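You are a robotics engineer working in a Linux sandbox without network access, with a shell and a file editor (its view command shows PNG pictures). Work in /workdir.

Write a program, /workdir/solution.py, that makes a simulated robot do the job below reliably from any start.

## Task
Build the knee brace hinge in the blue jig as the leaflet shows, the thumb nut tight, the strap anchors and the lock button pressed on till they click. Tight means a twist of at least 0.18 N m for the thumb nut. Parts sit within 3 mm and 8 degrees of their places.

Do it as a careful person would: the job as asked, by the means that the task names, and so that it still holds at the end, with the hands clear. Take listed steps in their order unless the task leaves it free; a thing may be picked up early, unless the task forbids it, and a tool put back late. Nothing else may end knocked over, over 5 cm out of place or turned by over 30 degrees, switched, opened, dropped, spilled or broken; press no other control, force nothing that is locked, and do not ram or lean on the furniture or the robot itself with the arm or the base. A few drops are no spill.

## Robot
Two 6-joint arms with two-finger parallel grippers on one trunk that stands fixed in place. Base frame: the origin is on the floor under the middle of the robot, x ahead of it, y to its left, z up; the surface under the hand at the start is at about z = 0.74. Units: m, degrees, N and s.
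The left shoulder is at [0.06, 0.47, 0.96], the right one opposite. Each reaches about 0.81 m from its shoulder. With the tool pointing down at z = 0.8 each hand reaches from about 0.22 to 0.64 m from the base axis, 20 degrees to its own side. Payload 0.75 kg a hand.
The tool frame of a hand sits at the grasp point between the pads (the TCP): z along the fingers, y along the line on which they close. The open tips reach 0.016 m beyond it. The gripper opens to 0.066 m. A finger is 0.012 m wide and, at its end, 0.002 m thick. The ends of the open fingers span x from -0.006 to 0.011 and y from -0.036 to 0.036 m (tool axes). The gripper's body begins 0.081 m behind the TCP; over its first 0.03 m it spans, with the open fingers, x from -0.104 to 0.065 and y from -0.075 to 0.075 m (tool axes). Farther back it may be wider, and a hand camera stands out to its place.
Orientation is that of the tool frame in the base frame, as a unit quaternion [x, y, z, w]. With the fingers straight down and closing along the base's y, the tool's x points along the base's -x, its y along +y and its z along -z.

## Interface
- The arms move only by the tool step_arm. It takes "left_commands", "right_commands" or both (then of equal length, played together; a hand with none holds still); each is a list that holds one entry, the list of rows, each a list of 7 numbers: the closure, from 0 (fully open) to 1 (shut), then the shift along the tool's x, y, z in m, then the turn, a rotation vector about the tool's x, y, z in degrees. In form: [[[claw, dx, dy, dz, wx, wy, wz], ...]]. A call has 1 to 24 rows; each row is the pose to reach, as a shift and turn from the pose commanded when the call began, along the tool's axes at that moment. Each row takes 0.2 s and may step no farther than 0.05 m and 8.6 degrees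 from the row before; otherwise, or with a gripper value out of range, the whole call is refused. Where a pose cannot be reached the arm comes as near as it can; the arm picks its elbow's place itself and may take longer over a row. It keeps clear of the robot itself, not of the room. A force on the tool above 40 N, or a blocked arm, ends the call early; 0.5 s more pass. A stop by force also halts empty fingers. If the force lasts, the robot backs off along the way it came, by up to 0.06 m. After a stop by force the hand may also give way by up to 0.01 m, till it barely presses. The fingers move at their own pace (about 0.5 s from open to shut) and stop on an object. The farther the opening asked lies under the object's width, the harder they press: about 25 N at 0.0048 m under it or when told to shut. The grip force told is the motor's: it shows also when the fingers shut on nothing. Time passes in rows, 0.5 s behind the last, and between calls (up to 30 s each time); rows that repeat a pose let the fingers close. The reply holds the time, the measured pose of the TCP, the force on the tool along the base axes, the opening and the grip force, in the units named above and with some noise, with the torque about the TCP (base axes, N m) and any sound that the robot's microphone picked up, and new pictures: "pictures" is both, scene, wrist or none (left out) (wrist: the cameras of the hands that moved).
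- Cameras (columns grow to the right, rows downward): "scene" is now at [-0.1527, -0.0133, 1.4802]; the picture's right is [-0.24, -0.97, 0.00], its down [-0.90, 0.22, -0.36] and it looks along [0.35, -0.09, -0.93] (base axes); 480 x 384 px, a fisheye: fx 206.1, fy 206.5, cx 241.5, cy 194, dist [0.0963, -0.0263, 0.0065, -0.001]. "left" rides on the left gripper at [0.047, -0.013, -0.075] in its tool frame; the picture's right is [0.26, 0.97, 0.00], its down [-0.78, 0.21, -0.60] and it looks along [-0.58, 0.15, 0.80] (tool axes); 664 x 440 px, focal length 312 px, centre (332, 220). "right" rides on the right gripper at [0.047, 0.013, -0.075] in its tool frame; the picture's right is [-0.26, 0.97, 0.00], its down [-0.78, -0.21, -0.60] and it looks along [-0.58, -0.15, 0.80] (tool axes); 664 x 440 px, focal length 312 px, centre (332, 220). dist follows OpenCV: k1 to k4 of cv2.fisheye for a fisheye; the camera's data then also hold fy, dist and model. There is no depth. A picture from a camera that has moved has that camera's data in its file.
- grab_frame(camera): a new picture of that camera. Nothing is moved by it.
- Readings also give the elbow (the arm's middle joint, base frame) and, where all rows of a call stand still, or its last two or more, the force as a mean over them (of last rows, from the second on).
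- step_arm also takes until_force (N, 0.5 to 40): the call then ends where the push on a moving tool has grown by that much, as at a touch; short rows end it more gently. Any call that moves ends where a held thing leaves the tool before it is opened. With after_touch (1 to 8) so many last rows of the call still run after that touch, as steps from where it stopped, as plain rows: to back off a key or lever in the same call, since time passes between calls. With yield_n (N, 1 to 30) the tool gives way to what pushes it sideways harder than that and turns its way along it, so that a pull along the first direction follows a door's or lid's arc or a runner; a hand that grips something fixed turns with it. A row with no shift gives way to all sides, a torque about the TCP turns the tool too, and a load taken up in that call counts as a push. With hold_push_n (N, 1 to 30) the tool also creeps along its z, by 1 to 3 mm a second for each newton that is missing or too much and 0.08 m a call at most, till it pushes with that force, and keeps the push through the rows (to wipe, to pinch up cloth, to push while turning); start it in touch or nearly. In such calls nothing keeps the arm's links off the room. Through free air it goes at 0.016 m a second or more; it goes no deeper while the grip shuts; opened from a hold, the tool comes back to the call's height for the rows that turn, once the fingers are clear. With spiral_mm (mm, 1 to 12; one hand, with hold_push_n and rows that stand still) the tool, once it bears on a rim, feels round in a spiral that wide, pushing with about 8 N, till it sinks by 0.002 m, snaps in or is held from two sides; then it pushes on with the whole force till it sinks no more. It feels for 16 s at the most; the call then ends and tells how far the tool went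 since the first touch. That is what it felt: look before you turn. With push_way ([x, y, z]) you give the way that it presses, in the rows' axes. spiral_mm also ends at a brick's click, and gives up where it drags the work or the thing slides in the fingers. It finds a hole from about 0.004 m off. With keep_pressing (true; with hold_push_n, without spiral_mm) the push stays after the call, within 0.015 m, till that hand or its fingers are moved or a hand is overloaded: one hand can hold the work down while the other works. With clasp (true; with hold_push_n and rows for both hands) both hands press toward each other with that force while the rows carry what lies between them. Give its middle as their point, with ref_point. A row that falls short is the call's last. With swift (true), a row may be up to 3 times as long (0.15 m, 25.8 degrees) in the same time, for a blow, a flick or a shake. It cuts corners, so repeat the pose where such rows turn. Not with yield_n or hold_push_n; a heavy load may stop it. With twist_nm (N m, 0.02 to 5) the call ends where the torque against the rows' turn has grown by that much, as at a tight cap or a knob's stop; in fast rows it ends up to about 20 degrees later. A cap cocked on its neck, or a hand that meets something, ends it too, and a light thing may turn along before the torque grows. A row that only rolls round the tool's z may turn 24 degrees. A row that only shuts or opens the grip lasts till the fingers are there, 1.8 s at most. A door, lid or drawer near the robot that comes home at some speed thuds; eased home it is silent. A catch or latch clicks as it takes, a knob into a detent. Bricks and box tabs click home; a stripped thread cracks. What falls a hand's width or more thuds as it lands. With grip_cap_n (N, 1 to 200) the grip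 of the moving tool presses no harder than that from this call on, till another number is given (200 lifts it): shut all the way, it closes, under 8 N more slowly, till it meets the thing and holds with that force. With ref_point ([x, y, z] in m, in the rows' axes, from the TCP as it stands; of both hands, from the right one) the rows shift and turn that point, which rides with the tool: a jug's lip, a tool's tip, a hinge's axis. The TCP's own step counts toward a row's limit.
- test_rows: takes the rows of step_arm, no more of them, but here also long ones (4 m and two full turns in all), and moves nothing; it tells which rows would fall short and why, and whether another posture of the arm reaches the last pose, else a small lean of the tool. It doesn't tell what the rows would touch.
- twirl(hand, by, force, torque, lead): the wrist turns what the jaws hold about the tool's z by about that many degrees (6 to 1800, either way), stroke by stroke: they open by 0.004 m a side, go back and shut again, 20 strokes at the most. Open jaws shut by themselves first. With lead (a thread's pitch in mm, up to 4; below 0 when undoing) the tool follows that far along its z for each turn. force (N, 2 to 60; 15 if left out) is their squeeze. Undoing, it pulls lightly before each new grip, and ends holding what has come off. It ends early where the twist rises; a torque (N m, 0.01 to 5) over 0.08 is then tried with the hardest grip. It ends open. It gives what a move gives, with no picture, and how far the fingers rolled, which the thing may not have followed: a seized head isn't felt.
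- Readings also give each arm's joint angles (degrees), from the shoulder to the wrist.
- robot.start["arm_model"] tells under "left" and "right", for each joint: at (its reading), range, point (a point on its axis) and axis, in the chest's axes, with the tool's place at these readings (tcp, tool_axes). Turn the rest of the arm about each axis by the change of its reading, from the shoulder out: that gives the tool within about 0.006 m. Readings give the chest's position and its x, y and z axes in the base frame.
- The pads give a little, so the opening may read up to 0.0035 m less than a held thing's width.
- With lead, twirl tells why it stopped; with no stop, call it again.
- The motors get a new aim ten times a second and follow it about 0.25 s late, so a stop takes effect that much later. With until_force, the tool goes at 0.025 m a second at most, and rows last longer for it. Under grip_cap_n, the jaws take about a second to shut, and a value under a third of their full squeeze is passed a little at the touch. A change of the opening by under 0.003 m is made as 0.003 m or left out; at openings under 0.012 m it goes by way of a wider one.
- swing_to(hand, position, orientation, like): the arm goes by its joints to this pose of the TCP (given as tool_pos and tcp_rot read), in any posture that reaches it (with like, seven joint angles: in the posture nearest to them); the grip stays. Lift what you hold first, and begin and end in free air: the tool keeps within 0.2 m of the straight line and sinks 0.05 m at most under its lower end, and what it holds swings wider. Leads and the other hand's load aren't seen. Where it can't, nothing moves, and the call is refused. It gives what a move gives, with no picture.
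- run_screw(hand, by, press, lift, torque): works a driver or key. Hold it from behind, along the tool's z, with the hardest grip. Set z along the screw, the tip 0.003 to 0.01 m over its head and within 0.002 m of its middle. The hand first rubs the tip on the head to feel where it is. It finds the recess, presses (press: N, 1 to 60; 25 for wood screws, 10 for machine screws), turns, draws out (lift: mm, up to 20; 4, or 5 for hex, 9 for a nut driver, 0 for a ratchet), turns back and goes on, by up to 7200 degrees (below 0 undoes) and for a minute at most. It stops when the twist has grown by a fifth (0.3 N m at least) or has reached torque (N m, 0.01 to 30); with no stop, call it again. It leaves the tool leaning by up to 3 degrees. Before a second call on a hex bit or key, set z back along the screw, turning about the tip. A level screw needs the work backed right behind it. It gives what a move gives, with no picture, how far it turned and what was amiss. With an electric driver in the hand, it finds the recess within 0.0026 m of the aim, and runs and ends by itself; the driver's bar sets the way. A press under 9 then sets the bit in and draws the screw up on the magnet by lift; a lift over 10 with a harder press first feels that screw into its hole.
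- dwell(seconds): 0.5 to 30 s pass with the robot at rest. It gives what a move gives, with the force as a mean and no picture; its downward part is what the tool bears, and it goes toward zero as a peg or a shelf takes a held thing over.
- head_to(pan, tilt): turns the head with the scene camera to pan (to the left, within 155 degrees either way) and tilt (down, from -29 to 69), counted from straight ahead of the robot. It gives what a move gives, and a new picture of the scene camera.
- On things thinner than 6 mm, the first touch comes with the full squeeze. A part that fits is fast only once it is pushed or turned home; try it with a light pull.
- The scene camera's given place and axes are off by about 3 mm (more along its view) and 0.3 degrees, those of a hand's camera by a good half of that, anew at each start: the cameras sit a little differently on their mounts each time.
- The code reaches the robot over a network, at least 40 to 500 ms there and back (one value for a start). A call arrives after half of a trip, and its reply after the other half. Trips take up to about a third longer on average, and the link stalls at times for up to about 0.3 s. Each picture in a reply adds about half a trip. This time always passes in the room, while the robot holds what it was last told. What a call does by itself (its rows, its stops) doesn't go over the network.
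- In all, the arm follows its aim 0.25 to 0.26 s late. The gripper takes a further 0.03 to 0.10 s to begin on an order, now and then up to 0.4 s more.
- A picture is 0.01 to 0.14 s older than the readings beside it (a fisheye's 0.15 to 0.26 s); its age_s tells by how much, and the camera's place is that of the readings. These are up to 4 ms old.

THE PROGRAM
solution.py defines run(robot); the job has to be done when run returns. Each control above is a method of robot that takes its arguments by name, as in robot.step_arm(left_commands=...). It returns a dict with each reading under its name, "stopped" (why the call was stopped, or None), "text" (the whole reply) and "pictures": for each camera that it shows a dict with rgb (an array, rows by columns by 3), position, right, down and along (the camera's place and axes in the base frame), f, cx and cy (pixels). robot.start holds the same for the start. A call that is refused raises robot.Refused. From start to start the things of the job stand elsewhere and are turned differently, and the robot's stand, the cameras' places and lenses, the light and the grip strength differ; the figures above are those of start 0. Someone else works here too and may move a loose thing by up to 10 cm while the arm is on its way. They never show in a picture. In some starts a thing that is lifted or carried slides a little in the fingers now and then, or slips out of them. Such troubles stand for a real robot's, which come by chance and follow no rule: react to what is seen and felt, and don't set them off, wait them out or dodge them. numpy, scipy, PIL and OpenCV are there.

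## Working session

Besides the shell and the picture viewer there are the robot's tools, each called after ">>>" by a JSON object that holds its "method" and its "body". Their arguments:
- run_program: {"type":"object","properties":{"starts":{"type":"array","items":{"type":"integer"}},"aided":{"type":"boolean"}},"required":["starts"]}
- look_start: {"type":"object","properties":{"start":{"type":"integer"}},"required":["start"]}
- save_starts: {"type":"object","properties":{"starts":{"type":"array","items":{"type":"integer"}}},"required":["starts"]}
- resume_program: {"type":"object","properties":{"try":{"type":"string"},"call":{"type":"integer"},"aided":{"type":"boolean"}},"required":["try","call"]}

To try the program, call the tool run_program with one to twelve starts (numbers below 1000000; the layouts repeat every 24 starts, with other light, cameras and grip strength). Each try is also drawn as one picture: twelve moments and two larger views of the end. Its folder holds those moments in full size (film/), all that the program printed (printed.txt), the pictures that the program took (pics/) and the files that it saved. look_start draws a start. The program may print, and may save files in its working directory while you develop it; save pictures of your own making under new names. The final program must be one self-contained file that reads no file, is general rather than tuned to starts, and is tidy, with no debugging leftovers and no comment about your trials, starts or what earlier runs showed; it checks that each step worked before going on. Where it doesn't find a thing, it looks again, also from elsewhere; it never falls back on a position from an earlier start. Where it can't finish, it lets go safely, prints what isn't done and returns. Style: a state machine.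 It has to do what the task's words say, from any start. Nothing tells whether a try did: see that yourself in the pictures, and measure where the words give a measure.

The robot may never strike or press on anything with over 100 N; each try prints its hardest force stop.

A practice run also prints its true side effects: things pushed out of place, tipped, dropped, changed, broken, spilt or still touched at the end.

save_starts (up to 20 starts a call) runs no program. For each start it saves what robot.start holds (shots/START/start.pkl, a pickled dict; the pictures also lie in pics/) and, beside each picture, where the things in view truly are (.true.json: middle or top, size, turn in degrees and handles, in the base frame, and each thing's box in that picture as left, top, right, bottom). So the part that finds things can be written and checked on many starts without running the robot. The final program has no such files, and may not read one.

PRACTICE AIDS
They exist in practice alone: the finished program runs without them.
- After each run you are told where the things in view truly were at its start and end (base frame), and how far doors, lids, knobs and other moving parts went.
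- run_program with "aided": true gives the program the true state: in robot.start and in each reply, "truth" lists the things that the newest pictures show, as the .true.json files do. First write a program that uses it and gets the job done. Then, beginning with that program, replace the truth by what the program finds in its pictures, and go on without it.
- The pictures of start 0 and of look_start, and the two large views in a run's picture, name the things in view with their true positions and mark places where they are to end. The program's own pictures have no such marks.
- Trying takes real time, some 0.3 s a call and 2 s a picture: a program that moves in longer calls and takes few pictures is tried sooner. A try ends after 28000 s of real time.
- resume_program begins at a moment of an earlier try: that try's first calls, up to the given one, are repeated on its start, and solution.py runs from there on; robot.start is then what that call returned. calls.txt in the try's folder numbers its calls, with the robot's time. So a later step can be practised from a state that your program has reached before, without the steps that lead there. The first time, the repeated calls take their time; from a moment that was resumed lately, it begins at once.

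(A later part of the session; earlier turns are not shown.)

```bash
cd /workdir; head -c 29000 src/i_job.py
```

```text
# ---------------------------------------------------------------- the job

SEATED = spread(0.8 * MM, 2 * DEG, 2 * DEG, 3 * MM)
ON_TRAY = level(1.5 * MM, 2 * DEG)
SOFT_GRIP = {"pad": 7}
PRESS_FORCES, TIGHT_TWIST, DRAG_DEPTH = (29, 33, 33), 0.3, 7 * MM
# Where a part may be set down to be taken anew: in the tray's frame, and on either side of the table.
TRAY_SPOTS = [pose([0, y * MM, 7.3 * MM]) for y in (20, 60)]
TABLE_SPOTS = [pose([x, y * side, TABLE_Z]) for x in (0.55, 0.64) for y in (0.32, 0.41, 0.5) for side in (1, -1)]
# Where to try a part that doesn't go in: mm along and across the hand's direction.
SEARCH = ((0, 0), (-0.6, 0), (0.8, 0), (-1.5, 0), (0, 1.3), (0, -1.3), (1.7, 0), (-0.3, 0))
# Where the left hand looks for things (x, y, tilt of the hand, turn of the hand); the right one mirrors it.
VIEWS = ((0.44, 0.39, 0, 0), (0.6, 0.4, 5, 25), (0.4, 0.33, 0, 20), (0.69, 0.36, 15, 0), (0.58, 0.29, 5, -20),
         (0.77, 0.34, 22, -15), (0.45, 0.5, 0, 0), (0.72, 0.48, 18, 10), (0.68, 0.22, 20, 15), (0.46, 0.12, 0, 0))
# Where to look for a part, from where it was last seen.
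AROUND = ((0, 0, 0), (-0.05, 0.06, 0), (-0.05, -0.06, 0), (0.06, 0.03, 0), (0.06, -0.03, 0))


def in_fingers(part, shift, angle):
    """Covariance for a held part that may slide by shift (mm along the tool's axes) and turn about the fingertips."""
    about = lever(part.local[:3, 3] - GRIP_POINT)
    return about @ np.diag(np.square([*np.multiply(shift, MM), angle, angle, angle])) @ about.T


def middle_of(part):
    return underside(part.name, part.world()).mean(0)


def viewpoint(hand, x, y, tilt, swivel=0, distance=0.3):
    """The pose from which the hand's camera sees a point of the table clear of the fingers."""
    rotation = leaning(heading_to(hand, (x, y)) + swivel * DEG, tilt * DEG)
    seen = camera_mount(hand)[:3, 3] + distance * np.array([-0.38, 0.08 * SIDE[hand], 0.92])
    return pose([x, y, TABLE_Z] - rotation @ seen, rotation)


def side_view(hand, x, y, tilt, swivel):
    return viewpoint(hand, x, y * SIDE[hand], tilt, swivel * SIDE[hand])


def views_of(point, distance):
    """Ways to look at a point from above, the nearer hand's first, as (hand, pose)."""
    reach = {hand: norm(point[:2] - shoulder(hand)[:2]) for hand in HANDS}
    return [(hand, viewpoint(hand, *point[:2], np.clip((reach[hand] + 0.3 - distance - 0.46) * 90, 0, 32), swivel, distance))
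            for swivel in (0, 25 * SIDE[min(HANDS, key=reach.get)]) for hand in sorted(HANDS, key=reach.get) if reach[hand] < 0.82]


def resting_pose(hand):
    return pose([0.34, 0.43 * SIDE[hand], 0.94], leaning(-0.15 * SIDE[hand], 0))


class Job:
    """A state machine: each state is a method that returns the next one."""

    def __init__(self, robot):
        self.robot = robot
        self.scene = Scene(robot)
        self.arms = self.scene.arms
        self.placed = []
        self.part = self.plan = self.stroke = None
        self.origin = self.stopover = self.last_seen = None
        self.aside = np.zeros(3)
        self.tries = self.strokes = self.stops = self.upsets = 0
        self.twists = [0.08]
        self.struck = None

    @property
    def step(self):
        return STEPS[len(self.placed)]

    def run(self, state):
        while state:
            LOG("state", job=self, state=state)
            try:
                state = state()
            except Interrupted as interruption:
                self.struck, self.upsets = interruption.args[0], self.upsets + 1
                state = self.recover if self.upsets < 20 else self.report
            except self.robot.Refused:
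                state = self.report if state == self.give_up else self.give_up

    # ------------------------------------------------------------ moving about

    def go(self, arm, goal):
        """Travel to goal over everything, with the other arm out of the way."""
        other = self.arms[HANDS[1 - HANDS.index(arm.hand)]]
        way = np.linspace(arm.tool.world()[:2, 3], goal[:2, 3], 10)
        if np.linalg.norm(way - other.tool.world()[:2, 3], axis=1).min() < 0.38:
            self.rest(other)
        self.cross(arm, goal)

    def rest(self, arm):
        if norm(gap(arm.tool.world(), resting_pose(arm.hand))[:3]) > 0.05:
            self.cross(arm, resting_pose(arm.hand))

    def load(self, arm):
        """Points on the hand and on what it holds, in the tool's frame."""
        held = [thing for thing in self.scene.things if thing.parent is arm.tool]
        return np.vstack([hand_skin(arm.opening)[::3]] + [apply(thing.local, solid.corners) for thing in held for solid in thing.kind.solids])

    def cross(self, arm, goal):
        relief, load = Relief(self.scene.standing()), self.load(arm)
        arm.travel(goal, lambda tool: relief.rise(apply(tool, load), 15) + 0.014)

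    def lift(self, arm, least):
        """Go straight up until the hand and its load are clear of all that stands near."""
        arm.rise(max(least, Relief(self.scene.standing()).rise(apply(arm.tool.world(), self.load(arm)), 8) + 0.008))

    def come_down(self, arm, goal, point, tolerance, look=lambda: True, depth=0.0):
        """Bring a point of the hand to its place at goal(), ready to sink by depth, unless a last look on the way fails."""
        for attempt in range(5):
            ways = arm.hover(goal(), depth)
            LOG("hover", arm=arm, goal=goal(), point=point())
            if attempt in (0, 2) and not look():
                return False
            lack, within = ways @ arm.lacking(goal(), point()), tolerance * (1 + 0.2 * attempt)
            near = -within < lack.min() and lack.max() < 2.3 * SLANT * GLIDE + within
            if (near or attempt == 4) and arm.glide(goal(), point(), ways) < within:
                break
        return True

    def peer(self, hand, view):
        """Take an arm to a view, with the fingers out of the way."""
        arm = self.arms[hand]
        arm.open_on_the_way(FULL_OPENING)
        self.go(arm, view)
        return arm

    def scan(self, hand, view, wanted, fallen=False):
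        arm = self.peer(hand, view)
        self.scene.take_stock(arm, self.scene.photograph(arm), wanted, fallen)

    def touch(self, arm, hold, opening):
        """Set the fingertips on the part's top."""
        def above():
            return raised(self.part.world() @ hold, 1 * MM)

        self.scene.look(self.peer(arm.hand, backed(above(), 0.03, 0.015)), self.part)
        arm.open_on_the_way(opening)
        self.come_down(arm, above, lambda: TIP_CORNER, 1.5 * MM)
        arm.sink(raised(above(), -1.5 * MM), TIP_CORNER)

    # ------------------------------------------------------------ parts and their seats

    def loose(self, name):
        return [thing for thing in self.scene.things if thing.name == name and not thing.lost and thing not in self.placed]

    def missing(self):
        names = [step.name for step in STEPS[len(self.placed):]]
        return [name for name in sorted(set(names)) for _ in range(names.count(name) - len(self.loose(name)))]

    def base(self):
        return self.scene.jig if self.step.on is None else self.placed[self.step.on]

    def guides(self):
        """The placed parts whose pins or holes the part of this step has to meet, and the top one on the post."""
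        steps = [] if self.step.on is None else [self.step.on, *BAR_CUFFS.get(self.step.name, ())]
        on_post = [part for part, step in zip(self.placed, STEPS) if step.on == HUB == self.step.on]
        return [self.placed[k] for k in steps] + on_post[-1:]

    def stir(self):
        """Whatever is touched may shift within its play."""
        for part in self.placed[HUB:HUB + 1] + self.guides():
            part.loosen(level(0.4 * MM, 0.15 * DEG) * (1 if part.parent is self.scene.jig else 0.25))

    def seat(self):
        """Where the part of this step belongs, given how the parts under it lie."""
        step, jig = self.step, self.scene.jig.world()
        base = inverse(jig) @ self.base().world()
        x, y, _ = apply(base, [step.x * MM, step.y * MM, (step.z + step.gate) * MM - base[2, 3]])
        studs = np.array([apply(inverse(jig), self.placed[k].world()[:3, 3])[:2] - [x, y] for k in BAR_CUFFS.get(step.name, ())])
        if len(studs):
            yaw = -np.mean(studs[:, 0] / studs[:, 1])
        elif step.name in ("button", "anchor"):
            yaw = yaw_of(inverse(jig) @ self.placed[THIGH_BAR if y > 0 else CALF_BAR].world())
        else:
            yaw = -y / 0.038 if step.name == "plate" else 0.0
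        return jig @ pose([x, y, step.z * MM], rot_z(yaw))

    def target(self):
        """Where the part is going, turned the way in which it is to go in."""
        if self.stopover is not None:
            return self.stopover
        seat, period = self.seat(), self.part.kind.period * DEG
        turned = yaw_of(self.plan.seat) - yaw_of(seat)
        return seat @ yawed(round(turned / period) * period if period > 90 * DEG else turned)

    def plan_for(self, part, spots):
        """How to take a part to its seat: by way of one of the spots, if there are any."""
        arms, relief = self.arms.values(), Relief(self.scene.standing(part))
        if spots:
            return plan_relay(arms, relief, part, self.seat(), self.step, spots)
        return plan_move(arms, relief, part.kind, part.world(), self.seat(), self.step)

    def over(self, height, back=0.0):
        """The hand's pose that holds the part so high over where it is going: level, or as nearly so as is within reach."""
        plan, place, hold = self.plan, shifted(self.target(), self.aside), inverse(self.part.local)
        slip = gap(place @ plan.hold, place @ hold) * [0, 0, 0, 1, 1, 0]
        tools = [nudge(place, share * slip) @ hold for share in np.linspace(0, 1, 6)]
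        return backed(next((tool for tool in tools if within_reach(plan.arm, raised(tool, plan.drop))), tools[-1]), height, back)

    def look_at_held(self, *others):
        part, arm = self.part, self.plan.arm
        if part.name in SOFT_GRIP:
            part.kind = squeezed(KINDS[part.name], arm.opening)
        return self.scene.look(arm, *others, part)

    def held_point(self):
        return self.part.local[:3, 3]

    def height(self):
        """How far the part is above where it is going."""
        return (self.part.world() - self.target())[2, 3]

    def went_in(self, step, height):
        """Tells whether the held part has gone in as far as this height. If it hasn't, it is lifted off again."""
        part, arm = self.part, self.plan.arm
        part.loosen(0.1 * part.play)
        self.stir()
        self.look_at_held()
        LOG(f"entered {height / MM:.0f} at {self.height() / MM:.1f} tilt {tilt_of(part.world()) / DEG:.1f}", arm=arm, goal=self.over(height), point=self.held_point())
        in_line = norm(gap(part.world(), self.target())[:2]) < 4 * MM and tilt_of(part.world()) < (step.askew + 2.5) * DEG
        if in_line and self.height() < height + 3.7 * MM:
            return True
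        lowest = min(self.height(), -arm.lacking(self.over(0), GRIP_POINT)[2])
        arm.rise((step.gate + 12) * MM - lowest, 0.006)
        part.loosen(0.1 * part.play)
        return False

    def insert(self, step, drop, search):
        """Lower the held part to the height drop over where it is going. Where it is held up, try a little to the side."""
        part, arm, gate = self.part, self.plan.arm, step.gate * MM

        def look():
            self.look_at_held(*self.guides())
            return True

        def enter():
            arm.creep(8 * MM)
            return self.went_in(step, gate - 6 * MM)

        def lower():
            arm.sink(self.over(drop), self.held_point())
            return self.went_in(step, drop)

        def caught_thread():
            """A nut that seemed held up may have caught the thread, and then has brought the plate up with it."""
            return part.name == "nut" and not self.scene.look(arm, self.placed[PLATE])[0]

        for along, across in search:
            self.go(arm, self.over(gate + 0.025, 0.03))
            look()
            if not within_reach(arm, self.over(drop)) or tilt_of(self.over(0) @ part.local) > step.askew * DEG:
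                break
            self.aside = rot_z(heading_of(arm.tool.world())) @ [along - step.short, across, 0] * MM
            self.come_down(arm, lambda: self.over(gate + 1.5 * MM), self.held_point, step.within * MM, look, gate - drop)
            if (gate - drop < 15 * MM or enter()) and (lower() or caught_thread() and lower()):
                return True
        return False

    def sits(self):
        off, period = gap(self.part.world(), self.seat()), self.part.kind.period * DEG
        turned = abs(wrap(yaw_of(self.part.world()) - yaw_of(self.seat()), period)) if period > 90 * DEG else 0.0
        LOG(f"sits {self.part.name} {(off[:3] / MM).round(1)} tilt {tilt_of(self.part.world()) / DEG:.1f} turned {turned / DEG:.1f}")
        return norm(off[:2]) < 3 * MM and off[2] < 1.8 * MM and tilt_of(self.part.world()) < 3 * DEG and turned < 8 * DEG

    def lose(self):
        self.part.lost, self.last_seen = True, middle_of(self.part)

    # ------------------------------------------------------------ states: finding things

    def start(self):
        for hand, arm in self.arms.items():
            self.scene.calibrate(arm, arm.shot(self.robot.start["pictures"][hand]))
            arm.swing(resting_pose(hand))
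        for pan, tilt in ((0, 50), (10, 40), (-10, 60)):
            picture = self.robot.head_to(pan=pan, tilt=tilt)["pictures"]["scene"]
            jig, tray = (find_board(picture, KINDS[name].solids[0], tint) for name, tint in (("jig", 1), ("tray", -1)))
            if jig is not None and tray is not None:
                break
        else:
            return self.give_up
        rough, play = spread(6 * MM, 0.01 * DEG, 1.2 * DEG, 0.05 * MM), spread(1.5 * MM, 0, 0.4 * DEG, 0)
        self.scene.jig, self.scene.tray = self.scene.add("jig", None, jig, rough, play), self.scene.add("tray", None, tray, rough, play)
        for name, *at in TRAY_PLACES:
            self.scene.add(name, self.scene.tray, pose(np.array(at) * MM), level(0.7 * MM, 0.3 * DEG), ON_TRAY)
        return self.survey

    def survey(self):
        """Each hand first finds its own errors by the jig and the tray, and then the loose parts on its side."""
        for hand in HANDS[::-1]:
            arm = self.arms[hand]
            for view in ((0.5, 0.14, 0, 0), (0.52, 0.18, 10, -20), (0.5, 0.1, 0, 20)):
                self.go(arm, side_view(hand, *view))
                if self.scene.photograph(arm).anchored:
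                    break
            else:
                return self.give_up
            self.scan(hand, side_view(hand, *VIEWS[0]), self.missing())
        for view, hand in itertools.product(VIEWS[1:5], HANDS[::-1]):
            if self.missing():
                self.scan(hand, side_view(hand, *view), self.missing())
        LOG(f"missing {self.missing()}")
        return self.choose

    def search(self):
        """Look for a part for this step: first about where one was last seen, then all over the table."""
        before, fallen = self.loose(self.step.name), self.last_seen is not None
        near = [view for shift in AROUND if fallen for view in views_of(self.last_seen + shift, 0.28)]
        for hand, view in near + [(hand, side_view(hand, *view)) for view in VIEWS for hand in HANDS]:
            self.scan(hand, view, [self.step.name], fallen)
            for part in self.loose(self.step.name):
                if part not in before:
                    askew = part.play is LEANING or tilt_of(part.world()) > 45 * DEG
                    for hand, view in views_of(middle_of(part), 0.19)[:2] if askew else ():
                        self.scene.look(self.peer(hand, view), part)
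                    self.last_seen = None
                    return self.choose
        return self.give_up

    def choose(self):
        """Settle which part to take for this step, with which hand and by which grip."""
        if len(self.placed) == len(STEPS):
            return self.withdraw
        self.tries += 1
        if self.tries > 7:
            return self.give_up
        for spots in ([], [self.scene.tray.world() @ spot for spot in TRAY_SPOTS], TABLE_SPOTS):
            options = [(plan, part) for part in self.loose(self.step.name) if (plan := self.plan_for(part, spots))]
            if options:
                break
        else:
            return self.drag
        self.plan, self.part = min(options, key=lambda option: option[0].cost)
        self.stopover, self.aside = self.plan.seat if spots else None, np.zeros(3)
        self.part.local = inverse(self.part.outer()) @ self.plan.start
        LOG(f"plan {self.step.name} {self.plan.arm.hand} cost {self.plan.cost:.1f} tilt {180 - tilt_of(self.plan.hold) / DEG:.0f} drop {self.plan.drop / MM:.1f} relay {bool(spots)} width {self.plan.width / MM:.0f} skew {self.plan.skew / DEG:.0f}")
        return self.pick

    # ------------------------------------------------------------ states: moving a part

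    def drag(self):
        """Slide a part that lies too far out, or too close to other things, to where it can be taken."""
        for part in self.loose(self.step.name):
            if part.parent is None and (drag := plan_drag(self.arms.values(), Relief(self.scene.standing(part)), part)):
                self.part, arm = part, drag.arm
                LOG(f"drag {arm.hand} {(drag.shift / MM).round()} cost {drag.cost:.1f} tilt {180 - tilt_of(drag.hold) / DEG:.0f}")
                self.touch(arm, drag.hold, 0)
                pressed = raised(arm.tool.world(), -DRAG_DEPTH)
                arm.follow(arm.line((pressed, 0.003), (shifted(pressed, drag.shift), 0.008)), free=False)
                LOG("dragged", arm=arm, goal=shifted(part.world(), drag.shift) @ drag.hold, point=TIP_CORNER)
                part.put(None, shifted(part.world(), drag.shift), part.play, part.play)
                self.lose()
                self.lift(arm, 0.03)
                break
        return self.search

    def pick(self):
        part, plan, arm = self.part, self.plan, self.plan.arm

        def grasp(up=0.0, back=0.0):
            return backed(part.world() @ yawed(plan.skew) @ plan.hold, up, back)

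        def in_place():
            part.lost = not self.scene.look(arm, part)[0]
            moved = gap(part.world(), plan.start)
            return not part.lost and norm(moved[:3]) < 0.01 and norm(moved[3:]) < 10 * DEG

        arm.open_on_the_way(plan.opening)
        self.go(arm, grasp(0.055, 0.035))
        if not (in_place() and self.come_down(arm, grasp, lambda: GRIP_POINT, 1.2 * MM, in_place)):
            self.last_seen = middle_of(part)
            return self.search if part.lost else self.choose
        arm.sink(grasp(-plan.deeper), GRIP_POINT)
        LOG("grasp", arm=arm, goal=grasp())
        arm.grip(0, grip_cap_n=SOFT_GRIP.get(part.name, 200))
        LOG(f"  opening {arm.opening / MM:.1f} of {plan.width / MM:.0f}")
        arm.held_width = plan.width * (0.7 if part.name in SOFT_GRIP else 1)
        if not arm.holds() or arm.opening > plan.width + 2 * MM + abs(plan.skew) * 0.015:
            arm.grip(plan.opening)
            self.lift(arm, 0.03)
            part.loosen(part.play)
            return self.choose
        self.origin = part.world()
        part.local = part.local @ yawed(plan.skew)
        part.hand_over(arm.tool)
        part.play = in_fingers(part, (2.5, 1.5, 2.5), 5 * DEG)
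        part.loosen(in_fingers(part, (0.4, 1.5, 0.4), 0.7 * DEG) + part.play * abs(plan.skew) * 3)
        across = lever(GRIP_POINT - inverse(plan.hold)[:3, 3])[1] / (0.3 * MM)
        self.scene.belief.absorb(arm.tool, part, Fit(inverse(plan.hold), np.outer(across, across), np.zeros(6), 1, 1))
        self.lift(arm, 0.03)
        return self.place if self.stopover is None else self.set_down

    def set_down(self):
        """Leave the part at the stopover, on its peg if it has one there, to be taken anew."""
        part, plan, arm = self.part, self.plan, self.plan.arm
        gate = max(0.0, Relief(self.scene.standing()).rise(self.stopover[None, :3, 3], 0))
        if not self.insert(self.step._replace(gate=gate / MM, within=1.2, askew=45), 0, SEARCH[:3]):
            self.come_down(arm, lambda: self.over(gate + 1.5 * MM), self.held_point, 2 * MM)
            arm.sink(self.over(0), self.held_point())
        arm.grip(plan.width + 2 * LET_GO)
        part.put(None, self.stopover, level(2 * MM, 3 * DEG), LOOSE)
        self.lift(arm, 0.03)
        return self.choose

    def place(self):
        """Put the part in its seat. If it won't go in, it goes back to where it came from for a new grip."""
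        if self.insert(self.step, self.plan.drop, SEARCH):
            return self.release
        self.stopover = self.origin
        return self.set_down

    def release(self):
        part, plan, arm, base = self.part, self.plan, self.plan.arm, self.base()
        arm.grip(plan.width + 2 * LET_GO)
        play = 0.7 * MM if base is self.scene.jig else 0.35 * MM
        part.put(base, inverse(base.world()) @ self.target(), spread(play, 0.3 * DEG, 1.2 * DEG, 0.3 * MM), SEATED)
        self.stir()
        self.lift(arm, 0.02)
        arm.open_on_the_way(FULL_OPENING)
        return self.check

    def check(self):
        """See that the part sits in its seat; if it doesn't, it is taken anew."""
        part, arm = self.part, self.plan.arm
        views = [(arm.hand, backed(arm.tool.world(), 0.015, 0.04))] + views_of(part.world()[:3, 3], 0.22)
        seen = False
        for hand, view in views:
            if self.scene.look(self.peer(hand, view), part, *self.guides())[0]:
                if self.sits():
                    return self.reach_nut if part.name == "nut" else self.press if self.step.home else self.next_step
                seen = True
        if seen:
            return self.choose
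        self.lose()
        return self.search

    def next_step(self):
        self.placed.append(self.part)
        self.tries = 0
        return self.choose

    # ------------------------------------------------------------ states: screwing and pressing home

    def stroke_start(self):
        return shifted(self.stroke.hold, self.part.world()[:3, 3])

    def reach_nut(self):
        nut = self.part
        self.stroke = plan_stroke(self.arms.values(), Relief(self.scene.standing(nut)), raised(self.seat(), -self.step.home * MM))
        arm = self.stroke.arm
        LOG(f"stroke {arm.hand} {self.stroke.angle / DEG:.0f}")
        arm.open_on_the_way(NUT_OPENING)
        self.go(arm, backed(self.stroke_start(), 0.04, 0.02))
        self.scene.look(arm, nut)
        self.come_down(arm, self.stroke_start, lambda: GRIP_POINT, 2 * MM)
        return self.screw

    def wind(self, start, centre, pieces):
        """Grip the nut and turn it through a stroke, piece by piece. Tells whether the twist rose to tight on the way."""
        arm, angle = self.stroke.arm, self.stroke.angle / pieces
        arm.open_on_the_way(0)
        for k in range(1, pieces + 1):
            end = raised(swivelled(start, centre, -k * angle), -1.5 * MM * k / pieces)
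            arm.swivel(end, centre, -angle, free=False, fingers_first=k == 1, grip_cap_n=200)
            LOG(f"turned {k}/{pieces} twist {arm.twist(centre):.2f}", arm=arm, goal=end)
            if arm.twist(centre) > np.median(self.twists) + TIGHT_TWIST:
                arm.slide(arm.tool.world(), free=False)
                return True
            self.twists.append(arm.twist(centre))
        return False

    def screw(self):
        """One stroke. The nut is tight when it is down and two strokes in a row end on the twist."""
        nut, arm = self.part, self.stroke.arm
        centre, start, heading = nut.world()[:3, 3], self.stroke_start(), heading_of(arm.tool.world())
        left = self.height() + self.step.home * MM
        tight = self.wind(start, centre, int(self.stroke.angle / ((13 if left < 1.1 * MM or self.stops else 45) * DEG)) + 1)
        turned, gripped = wrap(heading - heading_of(arm.tool.world())), arm.opening > 0.03
        self.strokes, self.stops = self.strokes + 1, self.stops + 1 if tight and gripped and left < 2.2 * MM else 0
        arm.open_on_the_way(NUT_OPENING)
        arm.swivel(start, centre, turned, fingers_first=True)
        nut.local = nut.local @ yawed(-turned)
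        nut.loosen(spread(0.1 * MM, 0.1 * DEG, 8 * DEG, 0.4 * MM))
        self.placed[HUB].loosen(level(0.4 * MM, 0))
        seen = self.scene.look(arm, nut)[0]
        LOG(f"stroke {self.strokes} turned {turned / DEG:.0f} tight {tight} height {self.height() / MM:.1f}", arm=arm, goal=self.stroke_start())
        worn_out = self.strokes * self.stroke.angle > 24 * np.pi
        if self.stops < 2 and (seen or gripped) and not worn_out:
            return self.screw
        self.lift(arm, 0.03)
        for part in self.placed:
            part.loosen(level(0.4 * MM, 0.5 * DEG))
        return self.next_step if self.stops >= 2 else self.give_up if worn_out else self.check

    def press(self):
        """Set the fingertips on the part and press until it clicks."""
        part = self.part
        press = plan_press(self.arms.values(), Relief(self.scene.standing(part)), part.world())
        arm = press.arm
        for force in PRESS_FORCES:
            self.touch(arm, press.hold, PRESS_OPENING)
            arm.creep(35 * MM, force, arm.giving_way())
            LOG(f"pressed {arm.hand} {180 - tilt_of(press.hold) / DEG:.0f}", arm=arm, goal=part.world() @ press.hold, point=TIP_CORNER)
            clicked = arm.heard("click", "snap")
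            arm.rise(0.025)
            part.loosen(spread(0.3 * MM, 0.3 * DEG, 1 * DEG, 1.5 * MM))
            self.scene.look(arm, part)
            LOG(f"clicked {clicked} height {self.height() / MM:.1f}")
            if clicked or self.height() < (0.6 - self.step.home) * MM:
                return self.next_step
        return self.give_up

    # ------------------------------------------------------------ states: trouble, and the end

    def recover(self):
        """After a stop or a slip: get the hand clear, and go on with what it still holds."""
        part, arm = self.part, self.struck
        carried = part is not None and part.parent is arm.tool
        arm.send([arm.command] * 2) if carried and arm.holds() else arm.grip(min(FULL_OPENING, max(arm.opening + 2 * LET_GO, 0.02)))
        if carried and arm.held_width and not arm.flipped():
            part.loosen(part.play)
            self.lift(arm, 0.02)
            return self.place if self.stopover is None else self.set_down
        if carried:
            self.lose()
            part.put(None, self.origin, level(2 * MM, 3 * DEG), LOOSE)
            part.lost = True
        self.lift(arm, 0.03)
        if arm.flipped():
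            arm.rise(0.1)
            arm.swing(resting_pose(arm.hand))
        if part is None:
            return self.survey
        return self.search if carried else self.check if part.parent is self.base() else self.choose

    def give_up(self):
        """Let go safely: what is held goes back to where it was taken from."""
        if self.part is not None and isinstance(self.part.parent, Tool):
            self.stopover = self.origin
            self.set_down()
        return self.withdraw

    def withdraw(self):
        for arm in self.arms.values():
            self.rest(arm)
        return self.report

    def report(self):
        left = [step.name for step in STEPS[len(self.placed):]]
        print("Not done: " + ", ".join(left) if left else "The hinge is built.")


def run(robot):
    job = Job(robot)
    job.run(job.start)
```

```bash
cd /workdir; cat src/f_arm.py; cat /tmp/v1.py /tmp/v2.py /tmp/v3.py
```

```text
# ---------------------------------------------------------------- moving soft arms

# The last stretch down to a goal: its height, and how much it slants.
GLIDE, SLANT = 9.6 * MM, 0.17


class Interrupted(Exception):
    """A move was stopped, or what the hand held has left the fingers."""


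class Slack:
    """Learns how far from its command each joint comes to rest: sag under weight, and friction against its way."""

    # Per joint, in degrees: sag, sag per N m more than the usual load, friction, friction per N m more.
    USUAL = np.array([[0, 0, 0.22, 0], [1.4, 0.15, 0.78, 0.07], [0.5, 0.15, 0.46, 0.05],
                      [0, 1.1, 0.14, 0], [0.07, 0.4, 0.1, 0], [0, 0, 0.27, 0]]) * DEG
    DOUBT = np.array([[0.03, 0, 0.06, 0], [0.15, 0.04, 0.1, 0.02], [0.2, 0.2, 0.1, 0.08],
                      [0.08, 0.6, 0.05, 0], [0.1, 0.5, 0.06, 0.1], [0.08, 0, 0.08, 0]]) * DEG
    LOAD = np.array([0, 8.5, 3.8, 0, 0, 0])

    def __init__(self, hand):
        self.hand = hand
        self.values = self.USUAL.ravel()
        self.cov = np.diag(np.r_[self.DOUBT.ravel() ** 2, np.diag(spread(0.5 * MM, 0.1 * DEG))])

    def terms(self, q, way):
        load = weight_torques(self.hand, q) - self.LOAD
        return (np.eye(6)[:, :, None] * np.c_[np.ones(6), load, -way, -way * load]).reshape(6, 24)

    def command(self, q, way):
        """The pose to command so that the joints, each going its way (1, -1, or 0 for staying), rest at q."""
        return forward(self.hand, q - self.terms(q, way) @ self.values)[0]

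    def doubt_command(self, cov):
        self.cov[24:, 24:] += cov

    def learn(self, command, q, way, moved):
        """Learn from where the joints have come to rest. Gives the pose that they show to be commanded."""
        slopes = forward(self.hand, q)[1]
        rows = np.c_[slopes @ self.terms(q, way), np.eye(6)]
        unexplained = np.where(moved, 0.04 * DEG, 1.0 * DEG)
        noise = spread(0.7 * MM, 0.12 * DEG) + slopes * unexplained ** 2 @ slopes.T
        miss = gap(self.command(q, way), command)
        self.doubt_command(spread(0.06 * MM, 0.01 * DEG))
        if miss @ np.linalg.solve(rows @ self.cov @ rows.T + noise, miss) > 40:
            LOG(f"    heal {self.hand} {(miss / ([MM] * 3 + [DEG] * 3)).round(1)}")
            self.doubt_command(np.outer(miss, miss) + spread(1 * MM, 0.1 * DEG))
        gain = self.cov @ rows.T @ np.linalg.inv(rows @ self.cov @ rows.T + noise)
        self.cov = self.cov - gain @ rows @ self.cov
        self.values = self.values + gain[:24] @ miss
        return nudge(command, gain[24:] @ miss)


class Arm:
    WORTH_MOVING = np.array([0.02, 0.04, 0.08, 0.12, 0.1, 0.25]) * DEG
    SOFTNESS = np.array([0.3, 0.15, 0.15, 1.1, 0.4, 1.1])

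    def __init__(self, robot, belief, hand):
        self.robot, self.hand = robot, hand
        self.tool = Tool(belief, hand, self.joints_in(robot.start))
        self.camera = Frame(belief, self.tool, camera_mount(hand), spread(1.2 * MM, 0.15 * DEG))
        self.slack = Slack(hand)
        self.command = None
        self.closure = 0.0
        self.held_width = 0.0
        self.opening = robot.start[hand + "_opening"]
        self.reply = robot.start
        self.whites = []

    def joints_in(self, reply):
        tool = pose(reply[self.hand + "_tool_pos"], Rotation.from_quat(reply[self.hand + "_tcp_rot"]).as_matrix())
        return joints_for(self.hand, tool)

    def read(self, reply):
        self.reply = reply
        self.opening = max(0.0, reply[self.hand + "_opening"])
        self.tool.follow(self.joints_in(reply))

    def shot(self, picture=None):
        picture = picture or self.robot.grab_frame(camera=self.hand)["pictures"][self.hand]
        self.whites.append(table_white(picture["rgb"]))
        usual = np.median(self.whites, 0)
        return Shot(picture, usual * np.clip(self.whites[-1].mean() / usual.mean(), 0.9, 1.1))

    def fingers(self):
        return [(FINGERS[side], pose([0, side * self.opening / 2, 0])) for side in (1, -1)]

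    def swing(self, tool):
        """Go by the joints through free air, which also makes the commanded pose and the wrist's posture known."""
        q = self.tool.joints(tool)
        self.command = self.slack.command(q, np.sign(q - self.tool.q))
        self.read(self.robot.swing_to(hand=self.hand, position=self.command[:3, 3].tolist(),
                                      orientation=Rotation.from_matrix(self.command[:3, :3]).as_quat().tolist(),
                                      like=np.insert((q - JOINT_ZERO) / DEG, 2, 0).round(1).tolist()))

    def flipped(self):
        return self.reply[self.hand + "_joint angles"][5] < 5

    def holds(self):
        return self.opening > self.held_width - 5.5 * MM

    def heard(self, *sounds):
        return any(sound in self.reply["text"].lower() for sound in sounds)

    def send(self, commands, **options):
        """Command these poses row by row."""
        rows, before = [], self.command
        for command in commands:
            step = gap(command, before)
            count = int(max(norm(step[:3]) / 0.045, norm(step[3:]) / (8.4 * DEG))) + 1
            rows += [nudge(before, step * (k + 1) / count) for k in range(count)]
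            before = command
        for first in range(0, len(rows), 24):
            steps = [both_halves(self.command[:3, :3].T) @ gap(command, self.command) for command in rows[first:first + 24]]
            table = [[self.closure, *step[:3].round(4).tolist(), *(step[3:] / DEG).round(2).tolist()] for step in steps]
            reply = self.robot.step_arm(**{self.hand + "_commands": [table]}, **options)
            self.command = self.command @ pose(table[-1][1:4], turn(np.multiply(table[-1][4:], DEG)))
            self.read(reply)
            if reply["stopped"]:
                self.command = forward(self.hand, self.tool.q)[0]
                self.slack.doubt_command(spread(5 * MM, 0.7 * DEG))
            if reply["stopped"] or not self.holds():
                raise Interrupted(self)

    def follow(self, path, free=True, fingers_first=False, **options):
        """Pass through these joint angles, a row each, taking up each joint's friction before it is to move."""
        start = self.tool.q
        way, turned, commands = np.zeros(6), start.copy(), [self.command] * fingers_first
        path = [start, *path, path[-1]]
        for k, q in enumerate(path):
            ahead = path[min(k + 2, len(path) - 1)] - turned
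            way = np.where(np.abs(ahead) > self.WORTH_MOVING, np.sign(ahead), way)
            turned = np.where(way * (q - turned) > 0, q, turned)
            commands.append(self.slack.command(turned, way))
        self.send(commands, **options)
        if free:
            moved = (way != 0) & (np.abs(path[-1] - path[max(0, len(path) - 6)]) > 2 * self.WORTH_MOVING)
            self.command = self.slack.learn(self.command, self.tool.q, way, moved)

    def line(self, *legs):
        """Joint angles along straight ways, each given as (goal, length of a row), easing in and out."""
        start, path = self.tool.world(), []
        for goal, pace in legs:
            step = gap(goal, start)
            path += [self.tool.joints(nudge(start, step * share)) for share in eased(max(norm(step[:3]), 0.2 * norm(step[3:])) / pace)]
            start = goal
        return path

    def slide(self, goal, pace=0.012, free=True):
        self.follow(self.line((goal, pace)), free)

    def swivel(self, goal, centre, angle, **options):
        """Swivel the hand by angle about the upright through centre so as to end at goal."""
        start = gap(self.tool.world(), swivelled(goal, centre, -angle))
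        shares = np.linspace(0, 1, int(abs(angle) / (7.6 * DEG)) + 2)[1:]
        self.follow([self.tool.joints(nudge(swivelled(goal, centre, (share - 1) * angle), start * (1 - share))) for share in shares], **options)

    def twist(self, centre):
        """The torque on the hand about the upright through centre."""
        arm = self.tool.world()[:3, 3] - centre
        return self.reply[self.hand + "_ft_torque"][2] + np.cross(arm, self.reply[self.hand + "_force"])[2]

    def inlet(self, goal, depth):
        """Two level ways along which the hand can close in on goal, and then sink by depth, with no joint having to turn back."""
        q = self.tool.joints(goal)
        slopes = forward(self.hand, q)[1]
        rates, levers = np.linalg.pinv(slopes, 0.003)[:, :3], np.linalg.norm(slopes[:2], axis=0)

        def turning_back(ways):
            glides = (DOWN + SLANT * np.array([[1, 1], [0, 0], [2, 0], [0, 2], [2, 2]]) @ ways) * GLIDE
            moves = np.vstack([glides] + [DOWN * depth] * 3) @ rates.T
            return (np.clip(-np.sign(moves[0]) * moves, 0, 2 * Slack.USUAL[:, 2]) @ levers).sum()

        return min((rot_z(-SIDE[self.hand] * q[0]).T[:2] * np.array(signs)[:, None] for signs in SIGNS), key=turning_back)

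    def hover(self, goal, depth):
        """Come to rest on the slanting way down to goal, with every joint's friction taken up. Gives the inlet."""
        ways = self.inlet(goal, depth)
        back = -(DOWN + SLANT * ways.sum(0)) * GLIDE
        self.follow(self.line((shifted(goal, 2.2 * back), 0.013), (shifted(goal, back), 0.005)))
        return ways

    def lacking(self, goal, point):
        return apply(goal, point) - apply(self.tool.world(), point)

    def glide(self, goal, point, ways):
        """From a hover, creep until a point of the hand is at its place at goal. Tells how far beside it that ends."""
        for _ in range(5):
            lack = self.lacking(goal, point)
            if lack[2] > -0.9 * MM:
                break
            down = min(-lack[2], 5 * MM)
            level = np.clip(ways @ lack * (0.95 * down / -lack[2]) ** 0.7 * 0.85, 0, 2.5 * SLANT * down) @ ways
            self.creep(down, way=level + DOWN * creep_length(creep_rows(down)))
            LOG("glide", arm=self, goal=goal, point=point)
        return norm(self.lacking(goal, point)[:2])

    def sink(self, goal, point):
        """Lower a point of the hand gently to its height at goal, or until it is held up."""
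        stalls = 0
        while -self.lacking(goal, point)[2] > 1 * MM and stalls < 2:
            before = -self.lacking(goal, point)[2]
            self.creep(before)
            LOG(f"sink {before / MM:.1f}", arm=self, goal=goal, point=point)
            stalls += -self.lacking(goal, point)[2] > 0.7 * before

    def travel(self, goal, rise):
        """Go by the joints. rise tells for a pose on the way how much higher the hand has to pass."""
        start, end = self.tool.q, self.tool.joints(goal)
        rows = max(norm(goal[:3, 3] - self.tool.world()[:3, 3]) / 0.026, np.abs(end - start).max() / (5 * DEG))
        path = np.array([start + share * (end - start) for share in [0, *eased(rows)]])
        models = [self.tool.model(q) for q in path]
        rises = np.array([max(0.0, rise(tool)) for tool, _ in models])
        order = np.arange(len(path))
        rises = (rises - 0.012 * np.abs(order - order[:, None])).max(1)
        lifts = np.outer(rises / [slopes[2, 1] for _, slopes in models], [0, 1, 0, 0, 0, 0])
        up, down = (np.linspace(0, 1, int(rises[k] / 0.012 + 0.7), endpoint=False)[:, None] * lifts[k] for k in (0, -1))
        self.follow([*(start + up), *(path + lifts), *(end + down[::-1]), end])

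    def rise(self, height, pace=0.012):
        goal = raised(self.tool.world(), height)
        for _ in range(3):
            self.slide(goal, pace)
            if self.lacking(goal, np.zeros(3))[2] < 6 * MM:
                break

    def creep(self, distance, force=3, way=DOWN):
        """Push along a way for about that far. Unlike a move to a pose, this adds no scatter."""
        rows, before = creep_rows(distance), forward(self.hand, self.tool.q)[0]
        way = gap(forward(self.hand, self.tool.joints(shifted(self.tool.world(), way / norm(way) * 5 * MM)))[0], before)[:3]
        way /= norm(way)
        self.send([self.command] * rows, hold_push_n=force, push_way=(way @ self.command[:3, :3]).round(3).tolist())
        gone, free = gap(forward(self.hand, self.tool.q)[0], before)[:3] @ way, creep_length(rows) * max(1, force / 15)
        self.command = shifted(self.command, way * min(free, gone + (1.3 * force - 1) * MM))
        doubt = np.r_[way, 0, 0, 0] * (0.3 * MM + 0.6 * np.clip(free - gone, 0, force * MM))
        self.slack.doubt_command(np.outer(doubt, doubt))

    def giving_way(self):
        """The way in which to push so that the soft joints press straight down."""
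        slopes = forward(self.hand, self.tool.q)[1][:3]
        return slopes * self.SOFTNESS @ slopes.T @ DOWN

    def open_on_the_way(self, opening):
        self.closure = float(np.clip(1 - opening / FULL_OPENING, 0, 1))
        self.held_width = 0.0

    def grip(self, opening, **options):
        self.open_on_the_way(opening)
        self.send([self.command] * 2, **options)


def creep_rows(distance):
    return int(np.clip(distance / (3.2 * MM) + 0.85, 1, 24))


def creep_length(rows):
    """How far a push of so many rows goes through free air."""
    return max(1.6, 3.2 * rows - 1.8) * MM


def eased(rows):
    shares = np.linspace(0, 1, int(rows) + 2)[1:]
    return shares ** 2 * (3 - 2 * shares)
exec(open('/workdir/dev/rp.py').read().split("if __name__")[0])
import re
for r in sys.argv[1:]:
    out=f'/tmp/rp_{r}'; os.system(f'rm -rf {out}'); os.makedirs(out); 
    log=open(rundir(r)+'/log.txt').read().split('\n'); k=[i for i,l in enumerate(log) if 'missing' in l][0]; end=int(log[k][1:4])
    old=[(m.group(1),np.array(m.group(2).split(),float)[:2]) for l in log[:k] if (m:=re.search(r'\+ ([a-z ]+) \[([^\]]*)\]',l))]
    f=[f for f in snaps(r) if 'survey' in f][0]; os.chdir(out)
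    rp=Replay(r,int(os.path.basename(f).split('_')[0])); rp.C=[c for c in rp.C if c[0]<=end]
    rob=Recorder(rp); job,state,DEV['n']=load_snapshot(f,rob); DEV.update(stop=99,out=None,calls=[])
    job.scene.tray.play=job.scene.jig.play=spread(1.5*MM,0,.4*DEG,0)
    t0=time.process_time()
    try: job.survey(); how='done'
    except StopIteration: how='OUT OF PICTURES'
    new=[(t.name,t.world()[:2,3]) for t in job.scene.things if t.parent is None and t.name not in('jig','tray')]
    d=[min([norm(p-q) for m,q in old if m==n],default=1) for n,p in new]
    print(r,how,'n',DEV['n'],'of',end,'missing',job.missing(),'worst diff %.1f'%(max(d)*1000),'cpu %.0f'%(time.process_time()-t0),flush=True)
"""v2.py run:snapprefix:lastcall ... replay the pictures of a search with the present finder"""
exec(open('/workdir/dev/rp.py').read().split("if __name__")[0])
exec(open('/workdir/dev/x_drop.py').read())
def load(r,snap,rob=None):
    f=[f for f in snaps(r) if os.path.basename(f).startswith(snap)][0]
    job,state,n=load_snapshot(f,rob); return job,state,n
def research(r,snap,last,verbose=True):
    out='/tmp/rp'; os.makedirs(out,exist_ok=True); os.chdir(out); DEV.update(out=None,calls=[])
    job,state,n0=load(r,snap); C=[c for c in calls_of(r) if n0<c[0]<=last]; sc=job.scene; name=job.step.name; before=job.loose(name); part=None
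    for n,nm,kw,rep in C:
        DEV['n']=n
        if nm=='step_arm': job.arms['left' if 'left_commands' in kw else 'right'].read(rep)
        if nm=='grab_frame':
            arm=job.arms[kw['camera']]; shot=arm.shot(withrgb(rep)['pictures'][arm.hand]); DEV['truth']=rep.get('truth')
            shot.anchored=any([sc.see_fixture(arm,shot,f) for f in (sc.jig,sc.tray)])
            if part is None:
                t0=time.time(); sc.take_stock(arm,shot,[name],True); new=[p for p in job.loose(name) if p not in before]
                if new: part=new[0]; left=3
            else:
                sc.see(arm,shot,part); left-=1
                if not left: break
    flush_overlay()
    if verbose: os.system("grep -vE ' (jig|tray) [01]\\.| 0\\.[0-3][0-9] n' /tmp/rp/log.txt | sed 's/  */ /g; s/d \\[[^]]*\\] s [0-9]* *//' | tail -%d | cut -c1-150"%int(os.environ.get('N',7)))
    return job,part
def try_plan(job,part):
    t0=time.time()
    for spots in ([], [job.scene.tray.world() @ s for s in TRAY_SPOTS], TABLE_SPOTS):
        if p:=job.plan_for(part,spots):
            T=p.start@p.hold; print(f'   PLAN relay {len(spots)} {p.arm.hand} cost {p.cost:.1f} q',(p.arm.tool.joints(T)/DEG).round(),'seat q',(p.arm.tool.joints(p.seat@p.hold)/DEG).round(),f'open {p.opening/MM:.0f} lean {np.arcsin(-T[2,0])/DEG:.0f} -> {np.arcsin(-(p.seat@p.hold)[2,0])/DEG:.0f} {time.time()-t0:.0f}s'); return p
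    d=plan_drag(job.arms.values(),Relief(job.scene.standing(part)),part); print('   NO PLAN; drag',d and (d.arm.hand,(d.shift/MM).round()),f'{time.time()-t0:.0f}s')
if __name__=='__main__':
    for a in sys.argv[1:]:
        r,snap,last=a.split(':'); print('=====',a,flush=True); job,part=research('028_start'+r+'/'*0 if r!='1' else '028_start1',snap+'_search',int(last))
        if part: try_plan(job,part)
        sys.stdout.flush()
exec(open('/workdir/dev/rp.py').read().split("if __name__")[0])
def at_step(r,k):
    for f in snaps(r):
        if 'choose' in f:
            job,state,n=load_snapshot(f,None)
            if len(job.placed)==k: return job
rng=np.random.default_rng(1); k=int(sys.argv[1]); li=int(sys.argv[2]); box=[float(v) for v in sys.argv[3:7]]; res=[]
for r in ('027_start10','027_start12'):
  job=at_step(r,k); part=job.loose(job.step.name)[0]; lie=LIES[part.name][li]; n=0
  while n<int(sys.argv[7]):
    relief=Relief(job.scene.standing(part)); p=np.array([rng.uniform(*box[:2]),rng.uniform(*box[2:]),0]); p[2]=relief.heights(p[None],0)[0]; yaw=rng.uniform(-180,180) if lie.tipped else rng.uniform(-40,40)
    T=pose(p,rot_z(yaw*DEG))@lie.place; h=relief.heights(underside(part.name,T),1)
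    if np.ptp(h)>MM or p[2]>.753: continue
    n+=1; part.put(None,T,LOOSE,LOOSE); t0=time.time(); out='none'
    for i,spots in enumerate(([], [job.scene.tray.world() @ s for s in TRAY_SPOTS], TABLE_SPOTS)):
        if pl:=job.plan_for(part,spots): out=f'{i} {pl.arm.hand} {pl.cost:.0f} lean {np.arcsin(-(pl.start@pl.hold)[2,0])/DEG:.0f}'; break
    res.append(out!='none'); print(p.round(3),'axis',round(np.arctan2(T[1,2],T[0,2])/DEG),out,f'{time.time()-t0:.0f}s',flush=True)
print(np.mean(res))
```

```bash
cd /workdir; cat dev/build.py dev/x_drop.py; cat dev/drop.json; cat /tmp/v4.py; nproc
```

```text
"""build.py [final | key=value ...]"""
import sys,glob,re
src=''.join(open(f).read() for f in sorted(glob.glob('/workdir/src/[a-y]_*.py')))
if sys.argv[1:]==['final']:
    src=re.sub(r'(?m)^\s*LOG\(.*\n','',src); assert 'LOG' not in src
else:
    cfg={k:(int(v) if v.lstrip('-').isdigit() else v) for k,v in (a.split('=') for a in sys.argv[1:])}
    src+=open('/workdir/dev/z_dev.py').read()+f'\nCONFIG = {cfg!r}\n'
    if 'extra' in cfg: src+=open(cfg['extra']).read()
compile(src,'solution.py','exec'); open('/workdir/solution.py','w').write(src); print(len(src.splitlines()),'lines')

import json
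NATURAL = json.load(open('/workdir/dev/drop.json'))
_Job = Job
class Job(_Job):
    def __init__(self, robot):
        _Job.__init__(self, robot)
        at = robot.start['left_tool_pos']
        self.natural = next((n for n in NATURAL if norm(np.subtract(at, n['at'])) < 0.0009), None)
        if self.natural: DEV['stop'] = self.natural['stop']
        self.rng = np.random.default_rng(int(abs(at[0] * 1e4) + abs(at[1] * 1e6)))
        first = [int(k) for k in self.rng.permutation([6, 7, 9, 5, int(self.rng.choice([4, 0, 11]))])]
        later = [int(k) for k in self.rng.permutation([12, 14, 15, 16, 11 if 11 not in first else 13])]
        self.todo = None if self.natural else first[:3] + later[:1] + first[3:4] + later[1:3] + first[4:] + later[3:]
        self.testing = self.dropped = False
        self.others = []
    @property
    def step(self):
        return STEPS[self.todo[0]] if self.testing else STEPS[len(self.placed)]
    def loose(self, name):
        return [t for t in _Job.loose(self, name) if t not in self.others]
    def missing(self):
        if not self.testing: return _Job.missing(self)
        return [] if self.loose(self.step.name) else [self.step.name]
    def base(self): return self.scene.jig if self.testing else _Job.base(self)
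    def guides(self): return [] if self.testing else _Job.guides(self)
    def seat(self):
        if not self.testing: return _Job.seat(self)
        s = self.step
        return self.scene.jig.world() @ pose([s.x * MM, (s.y if s.name != 'anchor' else NESTS[s.on][0]) * MM, s.z * MM])
    def choose(self):
        if self.todo: self.testing = True
        return _Job.choose(self)
    def scan(self, hand, view, wanted, fallen=False):
        _Job.scan(self, hand, view, wanted, fallen)
        T = DEV.get('truth'); T = T.get('things', T) if isinstance(T, dict) else T
        if fallen and T: say('TRUE ' + '; '.join(f"{t['name']} {t['centre']} yaw {t['yaw']} tilt {t['tilt']}" for t in T if self.step.name.split()[0] in t['name']))
    def place(self):
        if not self.testing: return _Job.place(self)
        if self.dropped:
            say(f'RESULT ok {self.step.name} tries {self.tries}')
            self.stopover = self.home
            self.set_down()
            return self.advance
        self.dropped, self.home, arm, row = True, self.origin, self.plan.arm, int(self.rng.integers(3, 11))
        self.others = [t for t in self.loose(self.step.name) if t is not self.part]
        def send(commands, **options):
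            del arm.send
            commands = list(commands)
            rows = []
            for k, command in enumerate(commands[:row + 3]):
                step = both_halves(arm.command[:3, :3].T) @ gap(command, arm.command)
                rows.append([1.0 if k < row else max(0.0, 1 - (self.plan.width + 0.006) / FULL_OPENING), *step[:3].round(4).tolist(), *(step[3:] / DEG).round(2).tolist()])
            reply = arm.robot.step_arm(**{arm.hand + '_commands': [rows]})
            arm.command = arm.command @ pose(rows[-1][1:4], turn(np.multiply(rows[-1][4:], DEG)))
            arm.read(reply); arm.held_width = 0.0; arm.closure = rows[-1][0]
            say(f'DROP {self.step.name} row {row} at {middle_of(self.part).round(3)}')
            raise Interrupted(arm)
        arm.send = send
        return _Job.place(self)
    def advance(self):
        self.todo.pop(0); self.tries = self.upsets = 0; self.dropped = False; self.others = []; self.last_seen = None
        return self.choose if self.todo and DEV['t'] < 640 else None
    def give_up(self):
        if not self.testing: return _Job.give_up(self)
        say(f'RESULT FAIL {self.step.name} tries {self.tries}')
        if isinstance(self.part.parent, Tool):
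            self.stopover = self.origin; self.set_down()
        return self.advance
[{"at":[0.3214,0.1477,1.0652],"stop":10},{"at":[0.322,0.1465,1.037],"stop":6}]
exec(open('/tmp/v2.py').read().split("if __name__")[0].replace("exec(open('/workdir/dev/rp.py').read().split(\"",""),{}) if 0 else None
src=open('/tmp/v2.py').read(); exec(src[:src.rindex("if __name__")])
_spot=spot
def spot(shot,camera,hidden,pattern,places,yaws):
    f=_spot(shot,camera,hidden,pattern,places,yaws); print(DEV['n'],len(yaws),[(round(s,2),T[:3,3].round(3).tolist(),round(yaw_of(T)/DEG)) for s,T in f]); 
    if DEV['n']==231 and len(yaws)>1: cv2.imwrite('/tmp/a.png',np.hstack([(shot.likeness(c)*255).astype(np.uint8)[::-1,::-1] for c in np.unique(pattern.colours)]))
    return f
job,part=research('028_start5','226_search',231)
print([(t.name,t.world()[:3,3].round(3)) for t in job.scene.standing() if t.name in('washer','plate')])
2
```

```bash
cd /workdir; grep -n "tilts\|range(7" /tmp/src_pre028/h_plan.py src/h_plan.py | cut -c1-220; (time python3 dev/fake.py 2) 2>&1 | tail -12 | cut -c1-200
```

```text
/tmp/src_pre028/h_plan.py:122:    for (grip, deeper), arm, tilt, skew in itertools.product(grips_of(kind), arms, range(7, 56, 4), skews):
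src/h_plan.py:127:    tilts = [tilt for tilt in range(7, 240, 4) if max(abs(tilt - tipped), abs(tilt - tilt_of(seat) / DEG)) < 56]
src/h_plan.py:128:    for (grip, shallower, deeper), arm, tilt, skew in itertools.product(grips_of(kind, tipped), arms, tilts, skews):
The hinge is built.
t 823.799999999999 calls 434 upsets 0

real	0m15.423s
user	0m17.497s
sys	0m0.147s
```

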